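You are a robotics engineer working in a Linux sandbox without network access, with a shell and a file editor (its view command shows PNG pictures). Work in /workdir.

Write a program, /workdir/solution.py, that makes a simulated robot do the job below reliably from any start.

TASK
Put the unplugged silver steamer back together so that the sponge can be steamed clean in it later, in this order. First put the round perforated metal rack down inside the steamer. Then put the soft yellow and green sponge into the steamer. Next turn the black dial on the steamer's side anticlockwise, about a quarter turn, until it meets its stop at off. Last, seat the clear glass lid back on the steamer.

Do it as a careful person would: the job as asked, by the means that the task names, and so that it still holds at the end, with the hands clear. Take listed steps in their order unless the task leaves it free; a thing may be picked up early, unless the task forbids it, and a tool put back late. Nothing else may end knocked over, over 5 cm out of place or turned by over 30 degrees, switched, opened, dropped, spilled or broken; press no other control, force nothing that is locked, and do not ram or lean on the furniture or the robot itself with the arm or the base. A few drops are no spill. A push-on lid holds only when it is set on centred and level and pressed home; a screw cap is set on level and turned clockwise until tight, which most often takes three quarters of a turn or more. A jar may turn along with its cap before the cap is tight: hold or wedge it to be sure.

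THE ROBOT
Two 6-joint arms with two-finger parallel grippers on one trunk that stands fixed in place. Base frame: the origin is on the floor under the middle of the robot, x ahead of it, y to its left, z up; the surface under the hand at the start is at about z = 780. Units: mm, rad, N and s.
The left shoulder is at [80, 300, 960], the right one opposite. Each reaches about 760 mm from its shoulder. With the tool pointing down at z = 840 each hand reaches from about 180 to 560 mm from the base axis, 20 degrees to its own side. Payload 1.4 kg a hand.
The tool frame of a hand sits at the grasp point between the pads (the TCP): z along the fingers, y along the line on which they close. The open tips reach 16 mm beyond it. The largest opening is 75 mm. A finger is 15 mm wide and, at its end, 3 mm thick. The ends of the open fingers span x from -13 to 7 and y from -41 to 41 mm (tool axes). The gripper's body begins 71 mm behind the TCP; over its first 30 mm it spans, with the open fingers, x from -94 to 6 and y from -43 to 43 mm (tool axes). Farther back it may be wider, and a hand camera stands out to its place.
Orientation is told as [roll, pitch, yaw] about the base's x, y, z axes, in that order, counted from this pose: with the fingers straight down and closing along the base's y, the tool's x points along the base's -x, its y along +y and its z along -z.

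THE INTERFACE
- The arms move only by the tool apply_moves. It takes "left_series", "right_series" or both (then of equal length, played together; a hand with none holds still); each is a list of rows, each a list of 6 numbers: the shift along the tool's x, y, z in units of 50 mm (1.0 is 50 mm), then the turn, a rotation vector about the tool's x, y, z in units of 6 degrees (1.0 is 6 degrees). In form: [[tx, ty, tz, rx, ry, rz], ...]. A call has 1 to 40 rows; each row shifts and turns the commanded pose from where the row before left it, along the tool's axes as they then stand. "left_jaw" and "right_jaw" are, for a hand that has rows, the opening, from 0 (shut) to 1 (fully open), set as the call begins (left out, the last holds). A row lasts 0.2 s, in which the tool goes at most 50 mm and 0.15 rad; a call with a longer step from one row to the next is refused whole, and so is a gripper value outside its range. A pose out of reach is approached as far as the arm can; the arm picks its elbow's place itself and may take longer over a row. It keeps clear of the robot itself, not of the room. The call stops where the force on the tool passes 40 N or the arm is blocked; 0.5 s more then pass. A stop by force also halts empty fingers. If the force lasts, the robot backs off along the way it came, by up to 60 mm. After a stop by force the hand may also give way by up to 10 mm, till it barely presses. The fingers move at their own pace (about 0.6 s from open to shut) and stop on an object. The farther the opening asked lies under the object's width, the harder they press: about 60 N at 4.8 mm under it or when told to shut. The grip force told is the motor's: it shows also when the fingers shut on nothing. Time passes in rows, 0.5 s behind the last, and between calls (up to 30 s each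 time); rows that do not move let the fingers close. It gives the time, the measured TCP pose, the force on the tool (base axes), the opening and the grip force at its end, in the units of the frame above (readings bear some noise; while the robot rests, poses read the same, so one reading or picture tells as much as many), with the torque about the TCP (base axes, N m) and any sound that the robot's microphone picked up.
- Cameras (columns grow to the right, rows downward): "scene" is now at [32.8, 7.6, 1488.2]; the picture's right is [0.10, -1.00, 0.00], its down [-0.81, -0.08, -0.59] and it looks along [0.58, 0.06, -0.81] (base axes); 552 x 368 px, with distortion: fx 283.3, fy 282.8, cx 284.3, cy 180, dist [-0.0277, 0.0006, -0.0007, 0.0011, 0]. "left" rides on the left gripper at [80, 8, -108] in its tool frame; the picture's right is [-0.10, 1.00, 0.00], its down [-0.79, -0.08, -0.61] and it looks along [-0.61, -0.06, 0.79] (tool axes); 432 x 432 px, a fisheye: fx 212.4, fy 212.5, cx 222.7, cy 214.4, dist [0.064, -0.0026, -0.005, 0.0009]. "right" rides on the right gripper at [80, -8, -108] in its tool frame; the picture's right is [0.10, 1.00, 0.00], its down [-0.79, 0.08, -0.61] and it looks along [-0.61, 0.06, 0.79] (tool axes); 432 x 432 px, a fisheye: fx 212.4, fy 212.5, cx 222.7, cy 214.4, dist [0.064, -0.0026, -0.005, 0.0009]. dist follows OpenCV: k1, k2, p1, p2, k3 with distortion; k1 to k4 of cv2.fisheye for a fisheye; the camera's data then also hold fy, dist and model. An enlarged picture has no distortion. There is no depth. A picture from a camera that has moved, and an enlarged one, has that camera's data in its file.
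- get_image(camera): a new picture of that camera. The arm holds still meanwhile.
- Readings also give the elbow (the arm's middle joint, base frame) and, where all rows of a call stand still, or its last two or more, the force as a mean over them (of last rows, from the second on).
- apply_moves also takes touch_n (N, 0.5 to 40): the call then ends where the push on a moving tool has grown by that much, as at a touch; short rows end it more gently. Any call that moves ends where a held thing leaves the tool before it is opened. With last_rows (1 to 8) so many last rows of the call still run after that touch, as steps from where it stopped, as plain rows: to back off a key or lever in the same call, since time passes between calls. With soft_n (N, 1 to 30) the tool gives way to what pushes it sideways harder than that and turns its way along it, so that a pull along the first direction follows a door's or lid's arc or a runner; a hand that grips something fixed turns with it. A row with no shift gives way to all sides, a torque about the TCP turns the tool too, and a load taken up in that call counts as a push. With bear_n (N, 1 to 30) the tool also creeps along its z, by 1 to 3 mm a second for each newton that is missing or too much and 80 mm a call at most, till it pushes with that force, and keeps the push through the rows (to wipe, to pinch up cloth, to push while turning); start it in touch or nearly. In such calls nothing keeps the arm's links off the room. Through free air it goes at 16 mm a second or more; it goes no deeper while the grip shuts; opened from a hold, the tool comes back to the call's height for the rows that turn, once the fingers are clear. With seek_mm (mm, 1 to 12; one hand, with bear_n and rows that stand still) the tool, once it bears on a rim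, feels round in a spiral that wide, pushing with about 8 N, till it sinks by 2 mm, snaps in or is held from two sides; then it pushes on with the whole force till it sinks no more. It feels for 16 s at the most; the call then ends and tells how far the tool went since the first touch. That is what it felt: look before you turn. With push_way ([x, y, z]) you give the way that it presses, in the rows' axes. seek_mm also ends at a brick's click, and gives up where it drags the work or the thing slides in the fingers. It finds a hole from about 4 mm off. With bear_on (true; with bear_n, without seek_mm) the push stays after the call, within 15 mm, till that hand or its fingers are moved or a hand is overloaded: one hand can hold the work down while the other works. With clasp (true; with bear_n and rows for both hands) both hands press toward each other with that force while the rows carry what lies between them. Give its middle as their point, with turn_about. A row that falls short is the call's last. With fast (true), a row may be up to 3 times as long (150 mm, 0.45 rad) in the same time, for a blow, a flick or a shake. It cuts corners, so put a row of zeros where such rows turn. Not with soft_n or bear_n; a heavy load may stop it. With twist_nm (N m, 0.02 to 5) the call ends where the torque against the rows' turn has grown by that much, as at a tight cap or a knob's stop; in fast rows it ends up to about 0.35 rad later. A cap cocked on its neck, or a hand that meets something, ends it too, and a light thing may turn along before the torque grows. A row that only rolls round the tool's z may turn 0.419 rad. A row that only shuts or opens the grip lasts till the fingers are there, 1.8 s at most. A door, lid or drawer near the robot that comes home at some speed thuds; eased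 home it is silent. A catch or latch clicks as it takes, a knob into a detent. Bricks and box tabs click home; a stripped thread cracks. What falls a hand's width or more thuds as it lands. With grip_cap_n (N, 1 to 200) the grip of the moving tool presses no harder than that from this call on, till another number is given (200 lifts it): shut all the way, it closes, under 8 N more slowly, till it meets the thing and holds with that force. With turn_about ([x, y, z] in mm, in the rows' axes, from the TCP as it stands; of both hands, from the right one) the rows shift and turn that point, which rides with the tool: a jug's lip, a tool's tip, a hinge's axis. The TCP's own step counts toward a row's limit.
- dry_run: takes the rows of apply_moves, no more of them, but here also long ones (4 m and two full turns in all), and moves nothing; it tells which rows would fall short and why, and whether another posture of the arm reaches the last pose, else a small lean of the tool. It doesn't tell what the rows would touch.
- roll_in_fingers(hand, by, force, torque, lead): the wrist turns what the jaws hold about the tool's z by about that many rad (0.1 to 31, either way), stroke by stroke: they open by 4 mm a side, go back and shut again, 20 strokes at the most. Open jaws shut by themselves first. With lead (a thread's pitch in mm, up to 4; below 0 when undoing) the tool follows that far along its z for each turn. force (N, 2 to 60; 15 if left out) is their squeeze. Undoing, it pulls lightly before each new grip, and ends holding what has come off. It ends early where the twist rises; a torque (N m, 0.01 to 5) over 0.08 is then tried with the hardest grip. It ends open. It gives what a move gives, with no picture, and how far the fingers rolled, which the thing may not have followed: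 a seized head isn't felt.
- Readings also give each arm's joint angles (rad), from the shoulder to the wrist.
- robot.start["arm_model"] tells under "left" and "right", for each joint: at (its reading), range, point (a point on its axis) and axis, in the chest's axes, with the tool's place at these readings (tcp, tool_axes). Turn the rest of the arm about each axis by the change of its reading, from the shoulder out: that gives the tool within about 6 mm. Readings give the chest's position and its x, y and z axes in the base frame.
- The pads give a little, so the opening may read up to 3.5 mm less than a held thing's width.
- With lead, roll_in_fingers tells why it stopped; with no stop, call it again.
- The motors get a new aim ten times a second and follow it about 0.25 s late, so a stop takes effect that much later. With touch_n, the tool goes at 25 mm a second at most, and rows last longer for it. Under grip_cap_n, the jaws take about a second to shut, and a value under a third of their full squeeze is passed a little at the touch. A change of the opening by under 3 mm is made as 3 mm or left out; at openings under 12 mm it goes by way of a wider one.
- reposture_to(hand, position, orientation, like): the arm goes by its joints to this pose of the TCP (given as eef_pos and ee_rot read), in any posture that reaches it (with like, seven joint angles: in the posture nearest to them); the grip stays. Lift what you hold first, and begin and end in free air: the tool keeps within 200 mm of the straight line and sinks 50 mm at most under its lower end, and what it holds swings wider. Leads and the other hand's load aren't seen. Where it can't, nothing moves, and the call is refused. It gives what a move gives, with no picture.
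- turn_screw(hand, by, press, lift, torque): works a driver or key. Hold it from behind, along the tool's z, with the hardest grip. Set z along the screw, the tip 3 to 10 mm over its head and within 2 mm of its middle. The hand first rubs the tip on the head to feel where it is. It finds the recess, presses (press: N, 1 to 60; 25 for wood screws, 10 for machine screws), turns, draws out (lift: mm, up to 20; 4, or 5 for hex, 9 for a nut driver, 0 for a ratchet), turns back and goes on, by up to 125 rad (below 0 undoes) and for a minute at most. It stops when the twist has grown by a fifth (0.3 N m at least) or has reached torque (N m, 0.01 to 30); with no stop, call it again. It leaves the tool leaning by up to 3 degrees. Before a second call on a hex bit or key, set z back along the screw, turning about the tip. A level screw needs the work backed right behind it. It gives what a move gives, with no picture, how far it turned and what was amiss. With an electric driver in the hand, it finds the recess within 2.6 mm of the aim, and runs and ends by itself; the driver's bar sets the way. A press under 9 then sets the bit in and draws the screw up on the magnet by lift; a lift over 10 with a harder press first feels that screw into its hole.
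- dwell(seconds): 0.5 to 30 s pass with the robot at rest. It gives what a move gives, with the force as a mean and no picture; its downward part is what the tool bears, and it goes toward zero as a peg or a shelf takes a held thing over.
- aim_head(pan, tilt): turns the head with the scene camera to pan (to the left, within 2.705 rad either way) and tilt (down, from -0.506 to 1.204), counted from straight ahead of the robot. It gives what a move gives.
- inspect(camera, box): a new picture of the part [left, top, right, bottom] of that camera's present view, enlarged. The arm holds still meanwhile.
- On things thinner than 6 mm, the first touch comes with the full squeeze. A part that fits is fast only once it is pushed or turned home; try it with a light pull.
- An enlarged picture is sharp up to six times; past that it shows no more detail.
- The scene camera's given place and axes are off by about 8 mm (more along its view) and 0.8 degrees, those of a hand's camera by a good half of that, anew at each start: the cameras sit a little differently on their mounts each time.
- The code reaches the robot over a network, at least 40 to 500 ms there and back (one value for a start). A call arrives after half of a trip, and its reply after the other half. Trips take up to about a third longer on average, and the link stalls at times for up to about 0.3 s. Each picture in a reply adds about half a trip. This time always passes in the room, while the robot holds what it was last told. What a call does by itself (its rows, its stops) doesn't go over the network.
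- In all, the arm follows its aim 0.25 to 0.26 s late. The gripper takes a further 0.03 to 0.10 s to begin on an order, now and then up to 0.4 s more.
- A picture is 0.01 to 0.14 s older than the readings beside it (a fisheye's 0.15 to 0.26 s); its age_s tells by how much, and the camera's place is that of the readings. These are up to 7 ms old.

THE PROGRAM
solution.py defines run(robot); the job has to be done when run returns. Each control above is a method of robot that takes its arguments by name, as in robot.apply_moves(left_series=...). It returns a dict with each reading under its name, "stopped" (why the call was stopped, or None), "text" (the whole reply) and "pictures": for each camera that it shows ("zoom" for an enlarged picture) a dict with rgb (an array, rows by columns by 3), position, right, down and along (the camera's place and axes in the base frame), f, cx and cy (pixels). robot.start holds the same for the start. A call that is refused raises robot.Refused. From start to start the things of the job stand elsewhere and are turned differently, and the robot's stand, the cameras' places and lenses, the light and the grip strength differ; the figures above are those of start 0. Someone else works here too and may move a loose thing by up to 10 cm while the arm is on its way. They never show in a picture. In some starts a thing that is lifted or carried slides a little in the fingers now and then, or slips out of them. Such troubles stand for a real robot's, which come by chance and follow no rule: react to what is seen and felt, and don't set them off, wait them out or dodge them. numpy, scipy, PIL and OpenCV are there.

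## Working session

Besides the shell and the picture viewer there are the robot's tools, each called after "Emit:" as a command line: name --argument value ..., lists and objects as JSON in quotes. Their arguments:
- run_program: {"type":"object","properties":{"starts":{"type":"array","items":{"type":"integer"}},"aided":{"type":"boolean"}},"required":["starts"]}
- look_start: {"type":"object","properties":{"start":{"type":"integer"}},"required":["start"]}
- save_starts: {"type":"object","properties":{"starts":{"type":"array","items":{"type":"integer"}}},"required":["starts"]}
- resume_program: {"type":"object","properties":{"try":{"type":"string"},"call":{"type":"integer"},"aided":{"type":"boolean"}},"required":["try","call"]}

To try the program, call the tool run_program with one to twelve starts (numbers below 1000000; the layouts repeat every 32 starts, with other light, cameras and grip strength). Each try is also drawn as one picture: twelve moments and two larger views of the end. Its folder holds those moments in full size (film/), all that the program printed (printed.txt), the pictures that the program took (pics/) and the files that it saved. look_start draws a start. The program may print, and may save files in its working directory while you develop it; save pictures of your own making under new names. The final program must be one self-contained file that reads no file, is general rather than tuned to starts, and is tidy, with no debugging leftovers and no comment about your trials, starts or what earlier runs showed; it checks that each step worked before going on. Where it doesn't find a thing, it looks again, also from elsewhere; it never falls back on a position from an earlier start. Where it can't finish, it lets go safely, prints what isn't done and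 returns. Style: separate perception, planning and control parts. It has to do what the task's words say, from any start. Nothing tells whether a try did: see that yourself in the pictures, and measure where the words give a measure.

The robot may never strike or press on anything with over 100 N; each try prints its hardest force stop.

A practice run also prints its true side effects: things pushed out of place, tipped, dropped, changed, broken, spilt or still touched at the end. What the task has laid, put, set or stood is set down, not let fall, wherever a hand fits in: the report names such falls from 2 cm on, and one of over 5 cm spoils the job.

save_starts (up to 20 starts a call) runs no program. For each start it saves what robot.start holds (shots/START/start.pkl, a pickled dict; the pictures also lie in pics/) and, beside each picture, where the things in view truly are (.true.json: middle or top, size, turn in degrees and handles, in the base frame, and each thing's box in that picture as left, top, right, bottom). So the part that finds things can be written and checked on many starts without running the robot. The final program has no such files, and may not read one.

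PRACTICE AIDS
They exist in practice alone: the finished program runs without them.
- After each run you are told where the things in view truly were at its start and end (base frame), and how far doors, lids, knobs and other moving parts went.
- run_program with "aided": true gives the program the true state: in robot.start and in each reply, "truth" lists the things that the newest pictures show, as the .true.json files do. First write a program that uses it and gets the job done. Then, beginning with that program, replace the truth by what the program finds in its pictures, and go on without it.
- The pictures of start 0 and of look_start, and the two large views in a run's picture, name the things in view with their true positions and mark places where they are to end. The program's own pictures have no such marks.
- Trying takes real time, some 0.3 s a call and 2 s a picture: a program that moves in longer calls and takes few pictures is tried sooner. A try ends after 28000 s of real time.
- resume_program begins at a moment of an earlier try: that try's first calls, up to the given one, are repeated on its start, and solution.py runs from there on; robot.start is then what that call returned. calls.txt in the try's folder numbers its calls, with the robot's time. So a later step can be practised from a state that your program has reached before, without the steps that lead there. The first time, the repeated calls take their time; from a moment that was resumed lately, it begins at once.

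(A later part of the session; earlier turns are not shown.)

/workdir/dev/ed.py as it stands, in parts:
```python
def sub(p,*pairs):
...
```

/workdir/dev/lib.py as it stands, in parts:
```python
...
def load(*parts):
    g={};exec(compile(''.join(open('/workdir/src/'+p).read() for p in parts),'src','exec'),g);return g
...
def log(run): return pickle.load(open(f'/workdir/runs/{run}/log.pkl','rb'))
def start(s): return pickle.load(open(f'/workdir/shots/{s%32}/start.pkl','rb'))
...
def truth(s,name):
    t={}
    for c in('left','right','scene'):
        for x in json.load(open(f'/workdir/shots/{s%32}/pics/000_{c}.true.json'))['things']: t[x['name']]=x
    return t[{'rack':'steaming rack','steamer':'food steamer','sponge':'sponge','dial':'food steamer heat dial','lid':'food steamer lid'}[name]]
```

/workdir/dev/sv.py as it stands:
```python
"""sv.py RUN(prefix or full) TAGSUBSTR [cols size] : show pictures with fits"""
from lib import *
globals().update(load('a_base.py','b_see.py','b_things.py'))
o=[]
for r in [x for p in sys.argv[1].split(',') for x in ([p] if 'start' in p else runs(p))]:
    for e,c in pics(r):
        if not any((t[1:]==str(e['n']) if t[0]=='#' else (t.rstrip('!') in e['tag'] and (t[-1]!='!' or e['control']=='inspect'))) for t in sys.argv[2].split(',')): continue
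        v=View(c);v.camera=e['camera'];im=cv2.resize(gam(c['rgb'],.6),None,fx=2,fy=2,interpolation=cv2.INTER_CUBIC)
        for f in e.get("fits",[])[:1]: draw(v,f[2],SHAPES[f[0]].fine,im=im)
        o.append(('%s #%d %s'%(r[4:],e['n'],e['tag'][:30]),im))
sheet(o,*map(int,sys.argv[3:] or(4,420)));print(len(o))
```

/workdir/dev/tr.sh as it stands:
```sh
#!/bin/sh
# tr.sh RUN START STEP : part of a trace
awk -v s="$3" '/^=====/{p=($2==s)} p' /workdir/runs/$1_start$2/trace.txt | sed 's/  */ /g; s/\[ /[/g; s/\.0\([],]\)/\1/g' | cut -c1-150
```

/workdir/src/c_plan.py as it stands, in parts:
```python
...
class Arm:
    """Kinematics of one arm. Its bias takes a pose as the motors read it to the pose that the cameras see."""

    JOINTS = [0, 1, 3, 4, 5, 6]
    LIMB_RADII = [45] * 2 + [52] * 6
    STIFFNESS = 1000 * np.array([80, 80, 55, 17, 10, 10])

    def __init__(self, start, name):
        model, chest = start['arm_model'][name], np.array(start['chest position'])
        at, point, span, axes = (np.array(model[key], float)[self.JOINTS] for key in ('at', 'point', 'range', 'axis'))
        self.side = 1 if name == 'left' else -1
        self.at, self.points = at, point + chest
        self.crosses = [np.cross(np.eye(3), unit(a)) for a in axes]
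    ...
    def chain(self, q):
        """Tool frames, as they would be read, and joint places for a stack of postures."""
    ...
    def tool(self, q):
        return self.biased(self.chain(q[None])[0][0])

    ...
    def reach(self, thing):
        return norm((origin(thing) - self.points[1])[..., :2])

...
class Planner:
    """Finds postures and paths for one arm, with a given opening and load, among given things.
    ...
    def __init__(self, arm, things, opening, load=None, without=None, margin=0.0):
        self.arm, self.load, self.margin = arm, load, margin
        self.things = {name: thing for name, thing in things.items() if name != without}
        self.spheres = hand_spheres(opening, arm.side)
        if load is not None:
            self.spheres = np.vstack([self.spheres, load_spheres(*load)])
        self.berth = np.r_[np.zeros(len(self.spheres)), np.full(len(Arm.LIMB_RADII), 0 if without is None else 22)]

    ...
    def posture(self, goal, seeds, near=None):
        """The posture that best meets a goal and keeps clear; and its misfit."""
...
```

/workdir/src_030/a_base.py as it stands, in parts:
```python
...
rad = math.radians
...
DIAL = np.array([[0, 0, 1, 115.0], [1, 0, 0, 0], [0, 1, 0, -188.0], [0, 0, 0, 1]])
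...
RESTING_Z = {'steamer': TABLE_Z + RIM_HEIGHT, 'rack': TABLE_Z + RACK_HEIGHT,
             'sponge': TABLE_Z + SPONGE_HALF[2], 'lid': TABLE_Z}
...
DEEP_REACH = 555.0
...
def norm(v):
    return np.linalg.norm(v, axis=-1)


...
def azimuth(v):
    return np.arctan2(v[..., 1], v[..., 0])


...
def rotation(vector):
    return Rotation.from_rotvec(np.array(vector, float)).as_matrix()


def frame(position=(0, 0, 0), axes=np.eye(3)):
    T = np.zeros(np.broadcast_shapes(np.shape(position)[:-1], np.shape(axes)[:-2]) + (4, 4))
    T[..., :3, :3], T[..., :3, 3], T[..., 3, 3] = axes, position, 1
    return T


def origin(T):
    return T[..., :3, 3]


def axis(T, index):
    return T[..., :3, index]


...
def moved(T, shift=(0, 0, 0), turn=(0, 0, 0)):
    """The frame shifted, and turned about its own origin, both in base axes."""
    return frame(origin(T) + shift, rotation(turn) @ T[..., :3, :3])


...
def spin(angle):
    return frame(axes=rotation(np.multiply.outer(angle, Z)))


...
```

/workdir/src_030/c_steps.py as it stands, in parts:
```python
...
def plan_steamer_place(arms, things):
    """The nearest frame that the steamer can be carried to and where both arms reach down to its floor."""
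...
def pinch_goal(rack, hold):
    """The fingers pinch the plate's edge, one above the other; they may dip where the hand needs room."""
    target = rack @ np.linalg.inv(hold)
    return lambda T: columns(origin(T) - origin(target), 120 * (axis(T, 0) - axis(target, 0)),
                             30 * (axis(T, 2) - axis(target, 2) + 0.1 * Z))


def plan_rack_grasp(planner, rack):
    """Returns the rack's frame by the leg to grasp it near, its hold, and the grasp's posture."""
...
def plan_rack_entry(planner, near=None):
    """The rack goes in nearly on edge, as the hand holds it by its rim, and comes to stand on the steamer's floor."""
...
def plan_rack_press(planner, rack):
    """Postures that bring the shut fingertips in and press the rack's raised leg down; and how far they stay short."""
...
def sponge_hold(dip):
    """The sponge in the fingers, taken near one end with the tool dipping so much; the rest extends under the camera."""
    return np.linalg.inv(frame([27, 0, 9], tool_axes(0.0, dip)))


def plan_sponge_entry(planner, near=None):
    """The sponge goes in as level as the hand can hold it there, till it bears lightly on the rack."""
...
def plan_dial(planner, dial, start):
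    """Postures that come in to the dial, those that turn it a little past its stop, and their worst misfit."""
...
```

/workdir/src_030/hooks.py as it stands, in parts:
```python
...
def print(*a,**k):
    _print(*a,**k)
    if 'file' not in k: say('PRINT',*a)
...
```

```bash
cd /workdir/dev; cat > z1.py <<'E'
from lib import *
g=load('a_base.py','b_see.py','b_things.py','c_plan.py','c_steps.py');globals().update({k:v for k,v in g.items() if k not in('load','start')})
def show(r,ns,h='right'):
  L=log(r);arm=Arm(start(int(r.split('start')[1])),h)
  for e in L:
    if (e['n'] in ns) if ns else (e['tag'].startswith('sight<twist') and e['control']=='inspect'):
        h='right' if e['args']['camera']=='right' else 'left';arm=Arm(start(int(r.split('start')[1])),h)
        q=np.array(e['readings'][h+'_joint angles'])[Arm.JOINTS]
        T,j=arm.chain(q[None]);print(r,e['n'],h,np.degrees(q).round(),origin(T[0]).round(),'elbow',j[0,2].round(),'wrist',j[0,3].round(),'knuckle',j[0,4].round(),j[0,5].round())
show('031_start39',())
for r in ('031_start44','031_start54','031_start58'): show(r,())
E
python z1.py; ./tr.sh 031 39 turn_dial | cut -c1-170 | tail -22; grep -c "forearm" ../runs/02[5-9]*/trace.txt ../runs/03*/trace.txt | grep -v ":0"
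```

```text
031_start39 114 right [-17.  43. 109.  40.   9. -13.] [ 395. -230.  866.] elbow [ 251. -357. 1154.] wrist [ 411. -405.  965.] knuckle [ 433. -411.  885.] [ 405. -367.  888.]
031_start39 120 right [-15.  61.  86.  77.  14. -44.] [ 405. -235.  835.] elbow [ 302. -366. 1088.] wrist [ 480. -416.  917.] knuckle [ 459. -410.  836.] [ 435. -368.  857.]
031_start39 138 right [-16.  48. 100.  57.  10. -26.] [ 399. -232.  865.] elbow [ 268. -360. 1136.] wrist [ 440. -410.  959.] knuckle [ 443. -411.  875.] [ 416. -367.  886.]
031_start39 144 right [-16.  58.  93.  66.  10. -37.] [ 402. -235.  834.] elbow [ 293. -368. 1102.] wrist [ 458. -417.  917.] knuckle [ 447. -414.  834.] [ 422. -370.  853.]
031_start39 157 right [-17.  43. 109.  40.   9. -13.] [ 395. -230.  866.] elbow [ 252. -357. 1153.] wrist [ 411. -405.  964.] knuckle [ 433. -411.  883.] [ 405. -366.  886.]
031_start39 163 right [-16.  61.  85.  78.  13. -47.] [ 405. -235.  836.] elbow [ 302. -367. 1087.] wrist [ 482. -417.  917.] knuckle [ 459. -411.  836.] [ 435. -369.  858.]
031_start39 179 right [-17.  42. 110.  39.   9. -12.] [ 394. -230.  867.] elbow [ 250. -357. 1155.] wrist [ 409. -404.  965.] knuckle [ 432. -411.  885.] [ 404. -366.  887.]
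031_start39 185 right [-16.  57.  94.  64.  10. -35.] [ 403. -234.  832.] elbow [ 293. -368. 1102.] wrist [ 457. -416.  917.] knuckle [ 448. -413.  834.] [ 423. -370.  851.]
031_start39 199 right [-17.  43. 110.  39.   9. -12.] [ 394. -230.  865.] elbow [ 250. -357. 1154.] wrist [ 408. -405.  963.] knuckle [ 431. -412.  883.] [ 403. -367.  886.]
031_start39 205 right [-16.  59.  89.  72.  12. -42.] [ 403. -235.  833.] elbow [ 298. -368. 1095.] wrist [ 470. -417.  917.] knuckle [ 453. -412.  835.] [ 429. -369.  855.]
031_start39 218 right [-17.  43. 110.  39.   9. -13.] [ 395. -230.  866.] elbow [ 250. -357. 1154.] wrist [ 410. -404.  965.] knuckle [ 433. -411.  884.] [ 404. -366.  887.]
031_start39 221 right [-16.  56.  96.  60.  10. -33.] [ 401. -233.  831.] elbow [ 290. -367. 1106.] wrist [ 451. -414.  918.] knuckle [ 445. -412.  834.] [ 419. -369.  850.]
031_start44 199 right [ -4.  52. 106. -47.  21.  70.] [ 529. -165.  867.] elbow [ 289. -317. 1121.] wrist [ 434. -328.  916.] knuckle [ 518. -334.  925.] [ 517. -301.  884.]
031_start44 202 right [ -4.  61.  97. -44.  21.  69.] [ 548. -161.  826.] elbow [ 312. -316. 1086.] wrist [ 457. -325.  880.] knuckle [ 540. -330.  885.] [ 538. -297.  844.]
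031_start54 172 right [ -5.  50. 110. -41.  15.  63.] [ 496. -163.  868.] elbow [ 280. -317. 1131.] wrist [ 423. -329.  923.] knuckle [ 506. -335.  923.] [ 498. -300.  884.]
031_start54 175 right [ -5.  56. 104. -36.  14.  60.] [ 503. -169.  835.] elbow [ 298. -322. 1107.] wrist [ 437. -334.  897.] knuckle [ 520. -342.  888.] [ 507. -306.  850.]
031_start58 113 right [ -7.  41. 144. -77.  25.  74.] [ 408. -171.  868.] elbow [ 252. -322. 1160.] wrist [ 292. -327.  911.] knuckle [ 374. -336.  926.] [ 380. -305.  884.]
031_start58 117 right [ -7.  50. 138. -77.  22.  74.] [ 411. -170.  831.] elbow [ 282. -326. 1129.] wrist [ 306. -328.  878.] knuckle [ 389. -338.  887.] [ 390. -305.  846.]
 plan_dial 10
 219 r twist<turn_dial [398 -217 835][77 8 89] lag [0 0 -2] 0.3 sag [0 0 0 0 0 0] F [0 2 1] op 27.0
 221 fit dial sight<twist 0.58 [402.9 -170. 833.2] yaw -7 tilt 89.3 high 83 off [-2. 1. 1.] [-1. -1. 1.]
 plan_dial 10
 222 r twist<turn_dial [399 -206 833][79 8 90] lag [0 0 0] 0.1 sag [0 0 0 0 0 0] F [1 -4 -2] op 27.0
 223 r twist<turn_dial [402 -188 833][82 8 90] lag [1 2 1] 0.2 sag [0 0 0 0 0 0] F [-3 2 2] op 27.0
 TRUE dial c [405, -188, 832] n 118.4
 224 r jaw grip<twist [403 -188 834][82 8 90] op 10.1
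 TRUE rack c [421, -76, 865] y 58.0 t 0
 TRUE steamer c [419, -75, 900] y -8.0 t 0
 TRUE sponge c [413, -88, 911]
 TRUE dial c [402, -189, 832] n 210.0
 !! 225 None [('heard', 'click, click')]
 225 r twist<turn_dial [401 -190 840][82 26 -10] lag [1 2 0] 2.9 sag [0 0 0 0 0 0] F [4 1 -2] op 11.2
 TRUE dial c [402, -189, 832] n 208.2
 226 r twist<turn_dial [401 -190 840][86 27 0] lag [2 2 0] 1.6 sag [0 0 0 0 0 0] F [-5 0 1] op 9.4
 TRUE dial c [402, -189, 832] n 209.9
 227 r jaw let_go<twist [403 -189 840][86 27 0] op 27.4
 228 r leave<twist [400 -233 884][84 28 -3] lag [-2 1 -1] 0.5 sag [0 0 0 0 0 0] F [-1 2 0] op 27.4
 229 r go<read_dial [410 -228 891][91 39 31] lag [1 -1 -1] 0.2 sag [0 0 0 0 0 0] F [0 -2 0] op 27.4
 dial_turn 0.68 turn 90
 232 r go<rest [233 -626 1008][-62 60 0] lag [1 -1 2] 0.4 sag [0 0 0 0 0 0] F [0 -1 0] op 27.4
../runs/030_start66/trace.txt:23
../runs/031_start39/trace.txt:33
```

View /workdir/runs/031_start39/film.png

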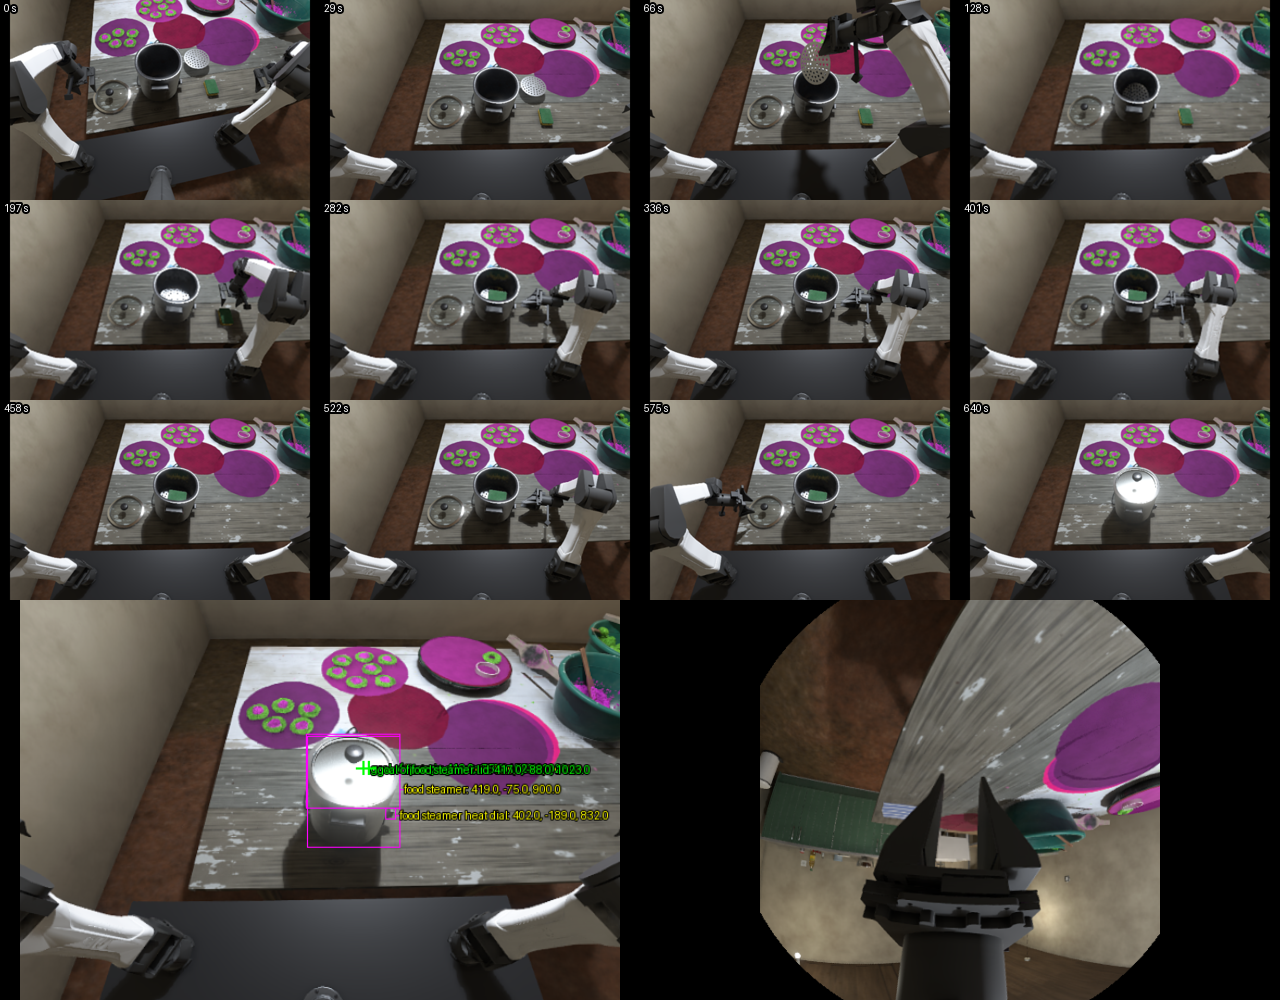

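```bash
cd /workdir/dev; cat > z5.py <<'E'
from lib import *
import sys
globals().update({k:v for k,v in load('a_base.py','b_see.py','b_things.py','c_plan.py','c_steps.py').items() if k not in('load','start')})
def tf(s,name):
    t=truth(s,name);c=np.array(t['centre'],float)
    if name=='sponge':
        k=np.array(t['corners'])[:,:2];e=k[1]-k[0];f=k[2]-k[1];yaw=azimuth(e if norm(e)>norm(f) else f)
    else: yaw=rad(t['yaw']+{'steamer':-90,'rack':17.2,'lid':0}[name])
    return frame([c[0],c[1],RESTING_Z[name]],rotation(Z*yaw))
def one(s):
    T={n:tf(s,n) for n in('steamer','rack','sponge','lid')};T['dial']=T['steamer']@DIAL;st=start(s);A=[Arm(st,n) for n in('left','right')];o=[]
    W=dict(T)
    if max(a.reach(T['steamer']) for a in A)>DEEP_REACH: W['steamer']=plan_steamer_place(A,T);W['dial']=W['steamer']@DIAL
    P=Planner(A[1],W,40,None,'rack');r,hold,q=plan_rack_grasp(P,T['rack']);o.append(P.posture(pinch_goal(r,hold),q)[1]);o.append(np.degrees(np.arcsin(-axis(A[1].tool(q),2)[2])))
    S={'steamer':W['steamer']}
    o.append(plan_rack_entry(Planner(A[1],S,3,('rack',hold)))[1])
    o.append(min(plan_sponge_entry(Planner(A[1],S,68,('sponge',sponge_hold(rad(d)))))[1] for d in(70,82,94)))
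    o.append(plan_rack_press(Planner(A[0],S,0),moved(W['steamer'],-Z*125)@spin(-azimuth(axis(W['steamer'],0))+rad(60))@frame(axes=rotation(-Y*.7)))[1])
    D={k:T[k] for k in('steamer','lid','dial')}
    o.append(min(plan_dial(Planner(a,D,27,None,'dial'),T['dial'],0.0)[2] for a in A))
    return o
if __name__=='__main__':
    Arm.LIMB_RADII=[float(sys.argv[1])]*2+[52]*6
    for s in range(32): print(s,np.array(one(s)).round().astype(int),flush=True)
E
export OMP_NUM_THREADS=1; (python z5.py 45 > o1.txt & python z5.py 58 > o2.txt; wait); paste o1.txt o2.txt
```

```text
0 [ 0  6  3  5  0 15]	0 [ 0  6  3  5  0 15]
1 [ 5 16  3  5  0 13]	1 [ 5 16  3  5  0 13]
2 [0 6 3 5 0 9]	2 [0 6 3 5 0 9]
3 [ 7 19  3  5  0 12]	3 [ 7 19  3  5  0 13]
4 [ 0  6  3  5  0 12]	4 [ 0  6  3  5  0 12]
5 [ 0  6  3  5  0 14]	5 [ 0  6  3  5  0 14]
6 [ 0  6  3  5  1 16]	6 [ 0  6  3  5  0 17]
7 [ 4 14  3  5  0 11]	7 [ 4 14  3  5  0 12]
8 [ 0  6  3  5  0 24]	8 [ 0  6  3  5  0 24]
9 [ 2 10  3  5  0 15]	9 [ 2 10  3  5  0 15]
10 [ 0  6  3  5  2 15]	10 [ 0  6  3  5  2 15]
11 [ 3 11  3  5  0 10]	11 [ 3 11  3  5  0 10]
12 [ 0  6  3  5  0 14]	12 [ 0  6  3  5  1 14]
13 [ 0  6  3  5  0 17]	13 [ 0  6  3  5  0 17]
14 [0 6 3 5 0 9]	14 [0 6 3 5 0 9]
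15 [ 0  6  3  5  0 10]	15 [ 0  6  3  5  0 10]
16 [0 6 3 5 0 8]	16 [0 6 3 5 0 8]
17 [ 7 12  3  5  0  8]	17 [ 7 12  3  5  0  8]
18 [2 9 3 5 0 8]	18 [2 9 3 5 0 8]
19 [ 4 13  3  5  0 14]	19 [ 4 13  3  5  0 14]
20 [0 6 3 5 0 8]	20 [0 6 3 5 0 8]
21 [0 6 3 5 0 9]	21 [0 6 3 5 0 9]
22 [ 0  6  3  5  0 15]	22 [ 0  6  3  5  0 15]
23 [0 6 3 5 0 8]	23 [0 6 3 5 0 8]
24 [ 0  6  3  5  0 12]	24 [ 0  6  3  5  0 12]
25 [ 3 12  3  5  0 12]	25 [ 3 12  3  5  0 13]
26 [ 0  6  3  5  0 13]	26 [ 0  6  3  5  0 13]
27 [ 0  6  3  5  0 10]	27 [ 0  6  3  5  0 10]
28 [ 0  6  3  5  1 13]	28 [ 0  6  3  5  0 15]
29 [0 6 3 5 0 8]	29 [0 6 3 5 0 8]
30 [0 6 3 5 0 8]	30 [0 6 3 5 0 8]
31 [ 3 11  3  5  0  9]	31 [ 3 11  3  5  0  9]
```

```bash
cd /workdir/dev; python - <<'E'
from ed import sub
sub('c_plan.py',("[45] * 2 + [52] * 6","[60, 56] + [52] * 6"),("0 if without is None else 22","0 if without is None else 12"))
E
./tr.sh 031 52 put_lid | cut -c1-150 | grep -v "pick_lid\|lift<" | head -75
```

```text
===== put_lid
 201 fit lid measure<find 0.60 [415.5 329.9 777.5] yaw -16 tilt 0.3 high 58 off [2. -0. -2.] [0. -0. -16.]
 203 fit steamer measure<find 0.59 [574.2 44.7 1020.4] yaw 179 tilt 0.4 high 86 off [-2. 3. 0.] [-0. -1. 179.]
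 TRUE lid c [425, 332, 811] y 74.0 t 0
 TRUE lid c [405, 331, 832] y 73.0 t 4
 TRUE lid c [421, 331, 889] y 73.0 t 1
 TRUE lid c [422, 334, 1151] y 73.0 t 2
 213 l seat_lid<put_lid [425 336 1173][28 26 1] lag [2 -2 1] 0.9 sag [0 -1 -2 -3 1 0] F [-3 1 -8] op 42.2
 TRUE lid c [532, 72, 1146] y 21.0 t 3
 214 l go<seat_lid [536 71 1170][-25 30 1] lag [0 -6 3] 1.6 sag [0 -1 -2 -3 1 0] F [-7 3 -11] op 42.2
 TRUE lid c [534, 64, 1149] y 20.0 t 2
 216 l settle<seat_lid [538 63 1174][-26 29 1] lag [-2 1 0] 0.2 sag [0 -1 -2 -4 0 0] F [4 0 -1] op 42.2
 217 fit held lid measure<weigh 0.32 [545.7 57.3 1096. ] yaw -70 tilt 1.1 high -118 off [12. -7. -23.] [-1. -0. 1.]
 TRUE lid c [561, 50, 1111] y 19.0 t 3
 218 l bring_to<seat_lid [575 43 1118][-26 30 2] lag [0 1 1] 0.6 sag [0 -1 -2 -4 0 0] F [-1 0 -3] op 42.2
 219 fit held lid measure<weigh 0.33 [573. 43.7 1056.7] yaw -69 tilt 1.0 high 127 off [-0. -1. -1.] [0. -0. 1.]
 TRUE lid c [565, 48, 1079] y 20.0 t 4
 220 l bring_to<seat_lid [579 43 1087][-25 31 2] lag [-3 1 6] 1.0 sag [0 -1 -2 -4 0 0] F [8 -5 2] op 42.2
 TRUE lid c [563, 48, 1081] y 19.0 t 3
 221 l settle<seat_lid [577 43 1090][-26 31 2] lag [-1 1 4] 0.6 sag [0 -2 -1 -4 0 0] F [10 -5 0] op 42.2
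 222 fit held lid measure<weigh 0.31 [567.8 42.5 1029.6] yaw -65 tilt 0.8 high -156 off [-8. -1. 1.] [-1. -0. 4.]
 TRUE lid c [567, 51, 1082] y 20.0 t 3
 223 l bring_to<seat_lid [574 44 1091][-25 30 2] lag [1 -1 -4] 0.2 sag [0 -2 -1 -4 0 0] F [-3 1 -4] op 42.2
 TRUE lid c [569, 50, 1079] y 19.0 t 2
 224 l settle<seat_lid [575 43 1088][-26 30 2] lag [0 1 -1] 0.3 sag [0 -2 -1 -4 -1 0] F [-5 1 -5] op 42.2
 TRUE lid c [571, 50, 1062] y 20.0 t 3
 225 l bring_to<seat_lid [576 42 1071][-25 31 3] lag [-1 1 2] 0.4 sag [0 -2 -1 -4 -1 0] F [8 -4 0] op 42.2
 226 fit held lid measure<weigh 0.29 [574.9 44.3 1009.7] yaw -68 tilt 0.7 high 176 off [0. 1. -1.] [-0. 0. -4.]
 TRUE lid c [567, 51, 1053] y 20.0 t 5
 227 l seat_lid<put_lid [573 45 1060][-25 32 2] lag [2 -1 12] 2.2 sag [0 0 0 0 0 0] F [4 -2 2] op 42.2
 TRUE lid c [567, 52, 1051] y 20.0 t 4
 228 l jaw let_go<seat_lid [575 45 1062][-25 32 2] op 70.2
 229 l seat_lid<put_lid [533 64 1129][-25 30 2] lag [-3 2 0] 0.4 sag [0 0 0 0 0 0] F [3 0 0] op 70.2
 230 l go<rest [235 625 1008][62 60 0] lag [-2 2 2] 0.3 sag [0 0 0 0 0 0] F [2 3 1] op 70.2
 232 fit lid measure<find_lid_on_steamer 0.53 [552.6 47.5 1016.9] yaw -160 tilt 4.4 high 172 off [-22. 3. 3.] [1. 4. 21.]
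PRINT put_lid: the lid is not down on its seat
 234 fit lid measure<find 0.11 [795.7 335.1 786.1] yaw -1 tilt 0.9 high -158 off [10. -7. 6.] [-0. 1. -1.]
 235 fit lid measure<find 0.06 [157.6 551.5 768.5] yaw -33 tilt 1.8 high 179 off [2. 5. -11.] [-0. 2. -33.]
 236 fit lid measure<find 0.09 [484.5 -57.6 764.5] yaw -3 tilt 1.6 high -179 off [17. -10. -16.] [-0. 2. -33.]
 239 fit lid measure<find 0.13 [817.1 348. 772.9] yaw -1 tilt 3.4 high -169 off [31. 6. -7.] [-1. 3. -1.]
 240 fit lid measure<find 0.08 [131.1 -528.2 794.1] yaw -2 tilt 1.1 high 107 off [-19. -12. 14.] [1. 1. -32.]
 241 fit lid measure<find 0.10 [711.2 -118.1 770.6] yaw -8 tilt 0.2 high -57 off [-15. 2. -9.] [-0. -0. 22.]
 244 fit lid measure<find 0.09 [162.4 555.5 783.4] yaw -29 tilt 3.5 high -156 off [-6. -8. 3.] [-1. 3. 1.]
 245 fit lid measure<find 0.15 [807.9 348.7 782.3] yaw -0 tilt 3.0 high -145 off [10. 7. 2.] [-2. 2. -0.]
 246 fit lid measure<find 0.07 [666. -62.4 789.6] yaw 51 tilt 2.0 high -58 off [24. -8. 10.] [-2. -1. 21.]
 249 fit lid measure<find_lid_on_steamer 0.53 [552.6 47.5 1016.8] yaw -160 tilt 4.4 high 172 off [-22. 3. 3.] [1. 4. 21.]
 TRUE lid c [568, 52, 1051] y 20.0 t 4
 TRUE lid c [561, 56, 1060] y 22.0 t 9
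 TRUE lid c [563, 52, 1129] y 21.0 t 3
 TRUE lid c [566, 50, 1152] y 21.0 t 2
 259 l seat_lid<put_lid [568 51 1174][-57 21 3] lag [0 0 -1] 0.5 sag [0 -2 -2 -3 -1 0] F [-7 2 -9] op 42.9
 TRUE lid c [562, 47, 1139] y 50.0 t 5
 260 l go<seat_lid [565 47 1163][-28 26 3] lag [0 2 10] 2.2 sag [0 -2 -2 -3 -1 0] F [7 -3 2] op 42.9
 TRUE lid c [561, 48, 1150] y 50.0 t 3
 262 l settle<seat_lid [564 49 1174][-27 24 3] lag [1 1 -1] 0.2 sag [0 -2 -2 -4 0 0] F [12 -5 4] op 42.9
 TRUE lid c [561, 48, 1151] y 50.0 t 3
 263 fit held lid measure<weigh 0.41 [545.5 42.8 1118.5] yaw -135 tilt 3.4 high -168 off [-12. -9. -3.] [-2. 1. -5.]
 TRUE lid c [585, 46, 1100] y 52.0 t 2
 264 l bring_to<seat_lid [577 40 1120][-25 23 5] lag [3 0 -8] 0.2 sag [0 -2 -2 -4 0 0] F [9 -4 2] op 42.9
 TRUE lid c [589, 47, 1090] y 52.0 t 2
 265 l settle<seat_lid [581 41 1110][-24 23 5] lag [0 0 2] 0.2 sag [0 -2 -1 -5 0 0] F [-3 0 -4] op 42.9
 266 fit held lid measure<weigh 0.45 [574.9 42.1 1056.9] yaw -134 tilt 1.4 high 157 off [-0. -2. -1.] [-0. -0. -1.]
 TRUE lid c [591, 49, 1055] y 53.0 t 2
 267 l bring_to<seat_lid [582 40 1076][-24 24 5] lag [-3 0 9] 1.4 sag [0 -2 -1 -5 0 0] F [8 -4 0] op 42.9
 TRUE lid c [590, 50, 1062] y 53.0 t 1
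 268 l settle<seat_lid [580 40 1082][-24 23 5] lag [-1 1 2] 0.4 sag [0 -3 -1 -5 0 0] F [9 -4 -1] op 42.9
 TRUE lid c [591, 51, 1062] y 53.0 t 1
 269 fit held lid measure<weigh 0.43 [576.3 45.7 1028.6] yaw -133 tilt 1.4 high -177 off [1. 2. -1.] [-0. 0. 0.]
 TRUE lid c [587, 50, 1059] y 53.0 t 1
 270 l bring_to<seat_lid [577 41 1078][-23 22 6] lag [1 0 0] 0.4 sag [0 -3 -1 -5 0 0] F [7 -2 -2] op 42.9
 TRUE lid c [589, 49, 1051] y 53.0 t 1
 271 l bring_to<seat_lid [579 40 1069][-23 21 6] lag [-1 1 -5] 0.5 sag [0 -3 -1 -5 0 0] F [7 -3 0] op 42.9
 272 fit held lid measure<weigh 0.43 [574.7 44.3 1018.3] yaw -131 tilt 0.4 high 21 off [-1. 1. 2.] [0. -0. 2.]
 TRUE lid c [588, 49, 1050] y 53.0 t 1
 273 l bring_to<seat_lid [577 41 1070][-23 21 6] lag [-1 0 -8] 1.1 sag [0 -3 -1 -5 0 0] F [6 -3 -1] op 42.9
```

```bash
cd /workdir/dev; ./tr.sh 031 52 put_lid | cut -c1-150 | grep  "fit held\|fit lid measure<find_lid\|PRINT" | tail -14;  echo; ./tr.sh 031 44 put_lid | cut -c1-130 | grep -B1 "fit held\|fit lid measure<find_lid\|PRINT\|!!" | grep -v "^--" | grep "fit held\|fit lid measure<find_lid\|PRINT\|!!"; python sv.py 031_start52 '#217,#226,#263,#232' 2 600
```

```text
 269 fit held lid measure<weigh 0.43 [576.3 45.7 1028.6] yaw -133 tilt 1.4 high -177 off [1. 2. -1.] [-0. 0. 0.]
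 272 fit held lid measure<weigh 0.43 [574.7 44.3 1018.3] yaw -131 tilt 0.4 high 21 off [-1. 1. 2.] [0. -0. 2.]
 274 fit held lid measure<weigh 0.44 [574.2 44. 1018.4] yaw -128 tilt 1.1 high 27 off [-0. 0. 1.] [1. -0. 2.]
 276 fit held lid measure<weigh 0.45 [574.2 43.7 1017. ] yaw -128 tilt 1.6 high -2 off [0. -1. -0.] [0. -0. -0.]
 278 fit held lid measure<weigh 0.44 [573.2 43.7 1016.3] yaw -128 tilt 1.8 high -29 off [0. -2. -0.] [-0. -0. -0.]
 280 fit held lid measure<weigh 0.45 [571.1 44.5 1017.9] yaw -128 tilt 1.6 high -19 off [-2. -0. 2.] [0. 0. 0.]
 286 fit lid measure<find_lid_on_steamer 0.64 [574.7 44.6 1014.4] yaw 143 tilt 2.0 high -5 off [1. -0. 1.] [0. -2. -36.]
PRINT put_lid: the lid is not down on its seat
 304 fit lid measure<find_lid_on_steamer 0.63 [574.6 44.6 1014.6] yaw 143 tilt 1.9 high -6 off [0. -0. 1.] [0. -2. -36.]
 320 fit held lid measure<weigh 0.39 [528. 54.8 1115.9] yaw -180 tilt 3.0 high 165 off [-14. -6. -4.] [0. 2. 0.]
 322 fit held lid measure<weigh 0.45 [572.6 43.1 1062.7] yaw -179 tilt 1.3 high 165 off [-2. -2. 1.] [-0. -0. -1.]
 325 fit held lid measure<weigh 0.45 [575.3 45.4 1029.8] yaw -179 tilt 1.4 high 155 off [1. 1. -1.] [0. 0. -1.]
 328 fit held lid measure<weigh 0.45 [575.6 45.4 1012.2] yaw -179 tilt 0.6 high -161 off [1. 1. -1.] [-0. 0. 0.]
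 334 fit lid measure<find_lid_on_steamer 0.55 [576.9 45.2 1010.7] yaw -180 tilt 0.1 high -92 off [3. 1. -3.] [-0. 0. 2.]

 231 fit held lid measure<weigh 0.47 [527.6 46. 1114.4] yaw -60 tilt 1.7 high 48 off [-1. 10. -1.] [1. -1. -1.]
 233 fit held lid measure<weigh 0.50 [593.9 0.9 1053.9] yaw -61 tilt 1.0 high -6 off [-0. 1. 0.] [0. 0. -1.]
 236 fit held lid measure<weigh 0.50 [599.4 -5.2 1030.1] yaw -62 tilt 0.6 high 174 off [-1. -1. -0.] [-0. 0. -1.]
 241 fit held lid measure<weigh 0.47 [604.3 -4.2 1018. ] yaw -59 tilt 2.4 high 2 off [2. -1. -4.] [0. -2. 4.]
 243 fit held lid measure<weigh 0.50 [594.7 -0.8 1015.3] yaw -60 tilt 0.7 high -30 off [-1. 0. 0.] [-0. -0. -1.]
 249 fit lid measure<find_lid_on_steamer 0.54 [588.6 2.4 1017.6] yaw -148 tilt 2.3 high 134 off [-11. 5. 4.] [1. 2. -35.]
PRINT put_lid: the lid is not down on its seat
 267 fit lid measure<find_lid_on_steamer 0.55 [588.6 2.3 1017.5] yaw -148 tilt 2.2 high 134 off [-11. 5. 4.] [1. 2. -35.]
 284 fit held lid measure<weigh 0.43 [555. 30.7 1111.3] yaw -135 tilt 3.1 high 11 off [-1. 9. -8.] [0. -4. -5.]
 287 fit held lid measure<weigh 0.47 [599. -1.4 1055.2] yaw -137 tilt 1.2 high -36 off [0. 1. 0.] [-0. 0. -2.]
 289 fit held lid measure<weigh 0.46 [599. -4.5 1029.3] yaw -137 tilt 0.7 high 176 off [-1. -0. -0.] [-0. -0. 1.]
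 294 fit held lid measure<weigh 0.47 [601.7 -4.4 1019.2] yaw -137 tilt 0.6 high -25 off [0. -2. -0.] [-0. -0. -0.]
 296 fit held lid measure<weigh 0.45 [597.3 -2.2 1018.5] yaw -138 tilt 1.1 high -38 off [-1. -1. -0.] [-0. 0. -1.]
 298 fit held lid measure<weigh 0.46 [597.8 -2.1 1018.1] yaw -137 tilt 1.1 high -37 off [0. -0. 1.] [-0. -0. 1.]
 300 fit held lid measure<weigh 0.44 [598.7 -2.4 1018.4] yaw -135 tilt 1.3 high -2 off [0. 0. 1.] [1. -0. 3.]
 302 fit held lid measure<weigh 0.47 [600. -2.7 1016.8] yaw -135 tilt 1.9 high -27 off [2. 0. -1.] [0. -0. -0.]
 308 fit lid measure<find_lid_on_steamer 0.57 [600.7 -2.5 1015.8] yaw -133 tilt 1.9 high -14 off [1. 0. 2.] [-0. -2. -20.]
PRINT put_lid: the lid is not down on its seat
 326 fit lid measure<find_lid_on_steamer 0.57 [600.7 -2.5 1015.8] yaw -134 tilt 2.0 high -14 off [1. 0. 2.] [-0. -2. -20.]
 !! 336 stopped in row 8 (right hand): the held thing left the tool; the commanded pose is now the measured one [('stopped in row 
PRINT put_lid: a move fell short: stopped in row 8 (right hand): the held thing left the tool; the commanded pose is now the measu
 357 fit lid measure<find_lid_on_steamer 0.61 [597.4 -10.4 1017.3] yaw -134 tilt 2.7 high -70 off [-2. -8. 4.] [-2. -1. -21.]
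 373 fit held lid measure<weigh 0.43 [538.3 -16. 1123.3] yaw -119 tilt 1.0 high 49 off [-9. 16. 7.] [1. -1. 2.]
 376 fit held lid measure<weigh 0.44 [600.8 -3.2 1055.8] yaw -121 tilt 0.7 high -6 off [-1. -1. 0.] [0. -0. -0.]
 378 fit held lid measure<weigh 0.42 [601.3 -2.9 1032.8] yaw -118 tilt 0.9 high -147 off [-1. -0. 1.] [0. 0. 3.]
 383 fit held lid measure<weigh 0.40 [603.8 -2.9 1021.5] yaw -121 tilt 1.1 high 6 off [1. -2. 0.] [-0. -0. -3.]
 385 fit held lid measure<weigh 0.41 [600.4 -4.2 1022.8] yaw -122 tilt 2.0 high -1 off [0. -1. 1.] [-1. -0. -1.]
 387 fit held lid measure<weigh 0.37 [596.1 -0.8 1022. ] yaw -121 tilt 1.9 high 9 off [-2. -1. 2.] [-1. 0. 0.]
 389 fit held lid measure<weigh 0.35 [597.5 2.2 1020.2] yaw -121 tilt 1.6 high 31 off [-2. 3. -1.] [-0. 1. 1.]
 391 fit held lid measure<weigh 0.34 [596.5 -0.2 1020.5] yaw -121 tilt 1.6 high 34 off [-3. -0. -0.] [-1. 2. -0.]
 397 fit lid measure<find_lid_on_steamer 0.54 [600.6 -0.1 1016. ] yaw -119 tilt 1.9 high 14 off [1. 3. 2.] [1. -2. -6.]
PRINT put_lid: the lid is not down on its seat
 415 fit lid measure<find_lid_on_steamer 0.54 [600.5 -0.1 1015.9] yaw -121 tilt 1.9 high 12 off [1. 3. 2.] [1. -2. -8.]
 429 fit held lid measure<weigh 0.38 [531.6 -20.8 1122. ] yaw -109 tilt 2.0 high 48 off [-10. 16. 7.] [2. -1. 1.]
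 432 fit held lid measure<weigh 0.46 [598.1 -3.6 1052.8] yaw -102 tilt 1.4 high 22 off [-1. -1. -3.] [-0. -1. 7.]
 436 fit held lid measure<weigh 0.46 [599.6 -3.2 1030. ] yaw -102 tilt 0.8 high -170 off [-0. -1. -1.] [-0. 0. 0.]
 439 fit held lid measure<weigh 0.44 [604.4 -1.5 1020.4] yaw -104 tilt 0.8 high 21 off [1. -1. 0.] [0. -0. -1.]
 441 fit held lid measure<weigh 0.43 [600.8 -3.1 1019.8] yaw -103 tilt 1.7 high 4 off [1. -1. -0.] [-0. -0. 0.]
 443 fit held lid measure<weigh 0.40 [594.4 -3. 1015.9] yaw -103 tilt 0.4 high 9 off [-1. -1. 1.] [-0. 1. -0.]
 449 fit lid measure<find_lid_on_steamer 0.52 [591. -1.4 1016.6] yaw -107 tilt 1.8 high 161 off [-9. 1. 3.] [1. 2. 6.]
PRINT put_lid: the lid is not down on its seat
 466 fit lid measure<find_lid_on_steamer 0.54 [591.4 -1.3 1016.4] yaw -108 tilt 1.7 high 159 off [-8. 1. 3.] [1. 2. 6.]
 479 fit held lid measure<weigh 0.38 [547.6 -13.6 1119.9] yaw -89 tilt 2.0 high -4 off [-7. 14. 4.] [0. -3. 3.]
 482 fit held lid measure<weigh 0.41 [596.9 -4.7 1058.1] yaw -92 tilt 0.9 high 16 off [-2. -1. -0.] [0. -1. -2.]
 484 fit held lid measure<weigh 0.40 [600.3 -2.3 1030.9] yaw -93 tilt 0.7 high -165 off [-1. 0. 1.] [0. 0. -0.]
 489 fit held lid measure<weigh 0.38 [600.9 -3.4 1020.1] yaw -92 tilt 0.7 high -25 off [0. -0. -0.] [-0. -0. 0.]
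 491 fit held lid measure<weigh 0.36 [601.8 -2.5 1019.8] yaw -92 tilt 0.9 high 15 off [1. -2. -0.] [0. 0. -1.]
 493 fit held lid measure<weigh 0.38 [600.2 -2.7 1018.5] yaw -93 tilt 1.7 high 12 off [0. -1. -0.] [0. 0. -1.]
 495 fit held lid measure<weigh 0.36 [598.3 -3. 1018.3] yaw -91 tilt 2.4 high -9 off [-0. -0. 1.] [-1. -0. 1.]
 497 fit held lid measure<weigh 0.35 [595.9 -0.9 1016.7] yaw -92 tilt 1.5 high 36 off [-1. 1. -0.] [0. 1. -1.]
 503 fit lid measure<find_lid_on_steamer 0.53 [595.9 -2.3 1012.5] yaw -95 tilt 0.1 high -124 off [-4. 0. -1.] [-0. 0. 18.]
4
```

View /workdir/dev/v.png

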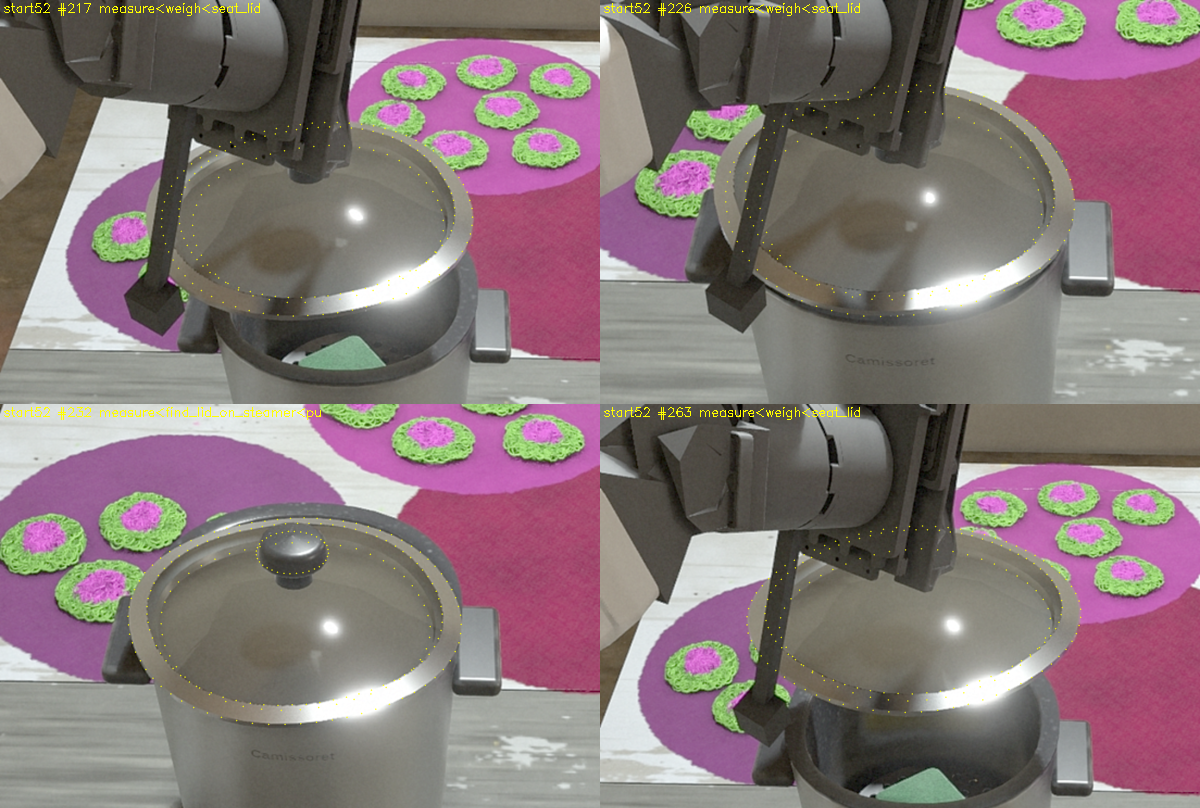

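```bash
cd /workdir/dev; grep "TRUE steamer" ../runs/031_start44/trace.txt | tail -3; ./tr.sh 031 44 put_lid | cut -c1-140 | awk '/^ 236 fit/,/^ 249 fit/; /^ 289 fit/,/^ 308 fit/'
```

```text
      TRUE steamer c [595.0, -13.0, 905.0] y -24.0 t 3
      TRUE steamer c [602.0, -14.0, 900.0] y -23.0 t 0
      TRUE steamer c [602.0, -14.0, 900.0] y -24.0 t 0
 236 fit held lid measure<weigh 0.50 [599.4 -5.2 1030.1] yaw -62 tilt 0.6 high 174 off [-1. -1. -0.] [-0. 0. -1.]
 TRUE lid c [607, -16, 1051] y -149.0 t 2
 237 l bring_to<seat_lid [606 -5 1079][-30 29 -1] lag [0 1 3] 0.5 sag [0 -2 -3 -4 0 0] F [8 -6 0] op 43.3
 TRUE lid c [607, -15, 1051] y -149.0 t 2
 238 l settle<seat_lid [607 -4 1079][-30 29 -1] lag [-1 0 2] 0.3 sag [0 -2 -2 -4 0 0] F [15 -9 2] op 43.3
 239 l settle<seat_lid [607 -4 1079][-30 29 -1] lag [-1 0 2] 0.3 sag [0 -2 -2 -4 0 0] F [3 -3 -4] op 43.3
 TRUE lid c [608, -15, 1050] y -149.0 t 3
 240 l bring_to<seat_lid [607 -4 1078][-30 27 -1] lag [-1 0 -10] 1.3 sag [0 -2 -2 -4 0 0] F [15 -8 3] op 43.3
 241 fit held lid measure<weigh 0.47 [604.3 -4.2 1018. ] yaw -59 tilt 2.4 high 2 off [2. -1. -4.] [0. -2. 4.]
 TRUE lid c [600, -12, 1047] y -149.0 t 1
 242 l bring_to<seat_lid [602 -1 1070][-31 29 -3] lag [-1 -1 -6] 0.8 sag [0 -2 -2 -4 0 0] F [14 -8 1] op 43.3
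 243 fit held lid measure<weigh 0.50 [594.7 -0.8 1015.3] yaw -60 tilt 0.7 high -30 off [-1. 0. 0.] [-0. -0. -1.]
 TRUE lid c [597, -9, 1054] y -148.0 t 5
 244 l seat_lid<put_lid [601 0 1066][-31 30 -2] lag [0 -2 -1] 0.8 sag [0 0 0 0 0 0] F [-4 3 -4] op 43.3
 TRUE lid c [596, -10, 1049] y -148.0 t 2
 245 l jaw let_go<seat_lid [600 0 1068][-31 30 -2] op 70.2
 246 l seat_lid<put_lid [558 24 1115][-31 30 -2] lag [-2 0 4] 0.4 sag [0 0 0 0 0 0] F [5 -3 4] op 70.2
 247 l go<rest [232 626 1009][63 60 1] lag [1 1 1] 0.6 sag [0 0 0 0 0 0] F [2 2 2] op 70.2
 249 fit lid measure<find_lid_on_steamer 0.54 [588.6 2.4 1017.6] yaw -148 tilt 2.3 high 134 off [-11. 5. 4.] [1. 2. -35.]
 289 fit held lid measure<weigh 0.46 [599. -4.5 1029.3] yaw -137 tilt 0.7 high 176 off [-1. -0. -0.] [-0. -0. 1.]
 TRUE lid c [608, -17, 1052] y -134.0 t 0
 290 l bring_to<seat_lid [610 -7 1070][-30 26 -2] lag [-2 1 5] 0.4 sag [0 -2 -2 -4 0 0] F [0 -1 -5] op 42.1
 TRUE lid c [608, -16, 1052] y -134.0 t 0
 291 l settle<seat_lid [610 -7 1070][-30 26 -2] lag [-2 1 4] 0.4 sag [0 -2 -2 -4 0 0] F [1 -1 -5] op 42.1
 TRUE lid c [607, -16, 1055] y -134.0 t 0
 292 l settle<seat_lid [608 -6 1074][-30 26 -2] lag [0 1 1] 0.2 sag [0 -3 -2 -4 0 0] F [15 -8 2] op 42.1
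 TRUE lid c [608, -16, 1051] y -134.0 t 1
 293 l bring_to<seat_lid [609 -5 1068][-30 26 -2] lag [-1 -1 -8] 0.7 sag [0 -3 -2 -4 0 0] F [4 -3 -3] op 42.1
 TRUE lid c [608, -15, 1051] y -134.0 t 1
 294 fit held lid measure<weigh 0.47 [601.7 -4.4 1019.2] yaw -137 tilt 0.6 high -25 off [0. -2. -0.] [-0. -0. -0.]
 TRUE lid c [604, -13, 1050] y -134.0 t 1
 295 l bring_to<seat_lid [606 -4 1067][-30 25 -2] lag [-1 0 -10] 1.4 sag [0 -3 -2 -4 0 0] F [10 -6 2] op 42.1
 296 fit held lid measure<weigh 0.45 [597.3 -2.2 1018.5] yaw -138 tilt 1.1 high -38 off [-1. -1. -0.] [-0. 0. -1.]
 297 l bring_to<seat_lid [605 -4 1066][-30 25 -2] lag [1 1 -11] 1.1 sag [0 -3 -2 -4 0 0] F [3 -2 -2] op 42.1
 298 fit held lid measure<weigh 0.46 [597.8 -2.1 1018.1] yaw -137 tilt 1.1 high -37 off [0. -0. 1.] [-0. -0. 1.]
 TRUE lid c [604, -13, 1049] y -134.0 t 2
 299 l bring_to<seat_lid [606 -5 1066][-30 25 -2] lag [1 2 -14] 1.6 sag [0 -3 -2 -4 0 0] F [5 -4 -1] op 42.1
 300 fit held lid measure<weigh 0.44 [598.7 -2.4 1018.4] yaw -135 tilt 1.3 high -2 off [0. 0. 1.] [1. -0. 3.]
 301 l bring_to<seat_lid [605 -5 1067][-31 24 -2] lag [1 2 -17] 2.0 sag [0 -3 -2 -4 0 0] F [7 -6 1] op 42.1
 302 fit held lid measure<weigh 0.47 [600. -2.7 1016.8] yaw -135 tilt 1.9 high -27 off [2. 0. -1.] [0. -0. -0.]
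 303 l seat_lid<put_lid [607 -5 1063][-31 25 -2] lag [2 2 -14] 1.8 sag [0 0 0 0 0 0] F [-7 3 -2] op 42.1
 304 l jaw let_go<seat_lid [607 -4 1061][-31 25 -2] op 70.2
 305 l seat_lid<put_lid [563 23 1095][-30 27 -2] lag [-2 1 4] 0.3 sag [0 0 0 0 0 0] F [6 -3 3] op 70.2
 306 l go<rest [233 625 1007][63 60 1] lag [1 1 3] 0.7 sag [0 0 0 0 0 0] F [1 2 0] op 70.2
 308 fit lid measure<find_lid_on_steamer 0.57 [600.7 -2.5 1015.8] yaw -133 tilt 1.9 high -14 off [1. 0. 2.] [-0. -2. -20.]
```

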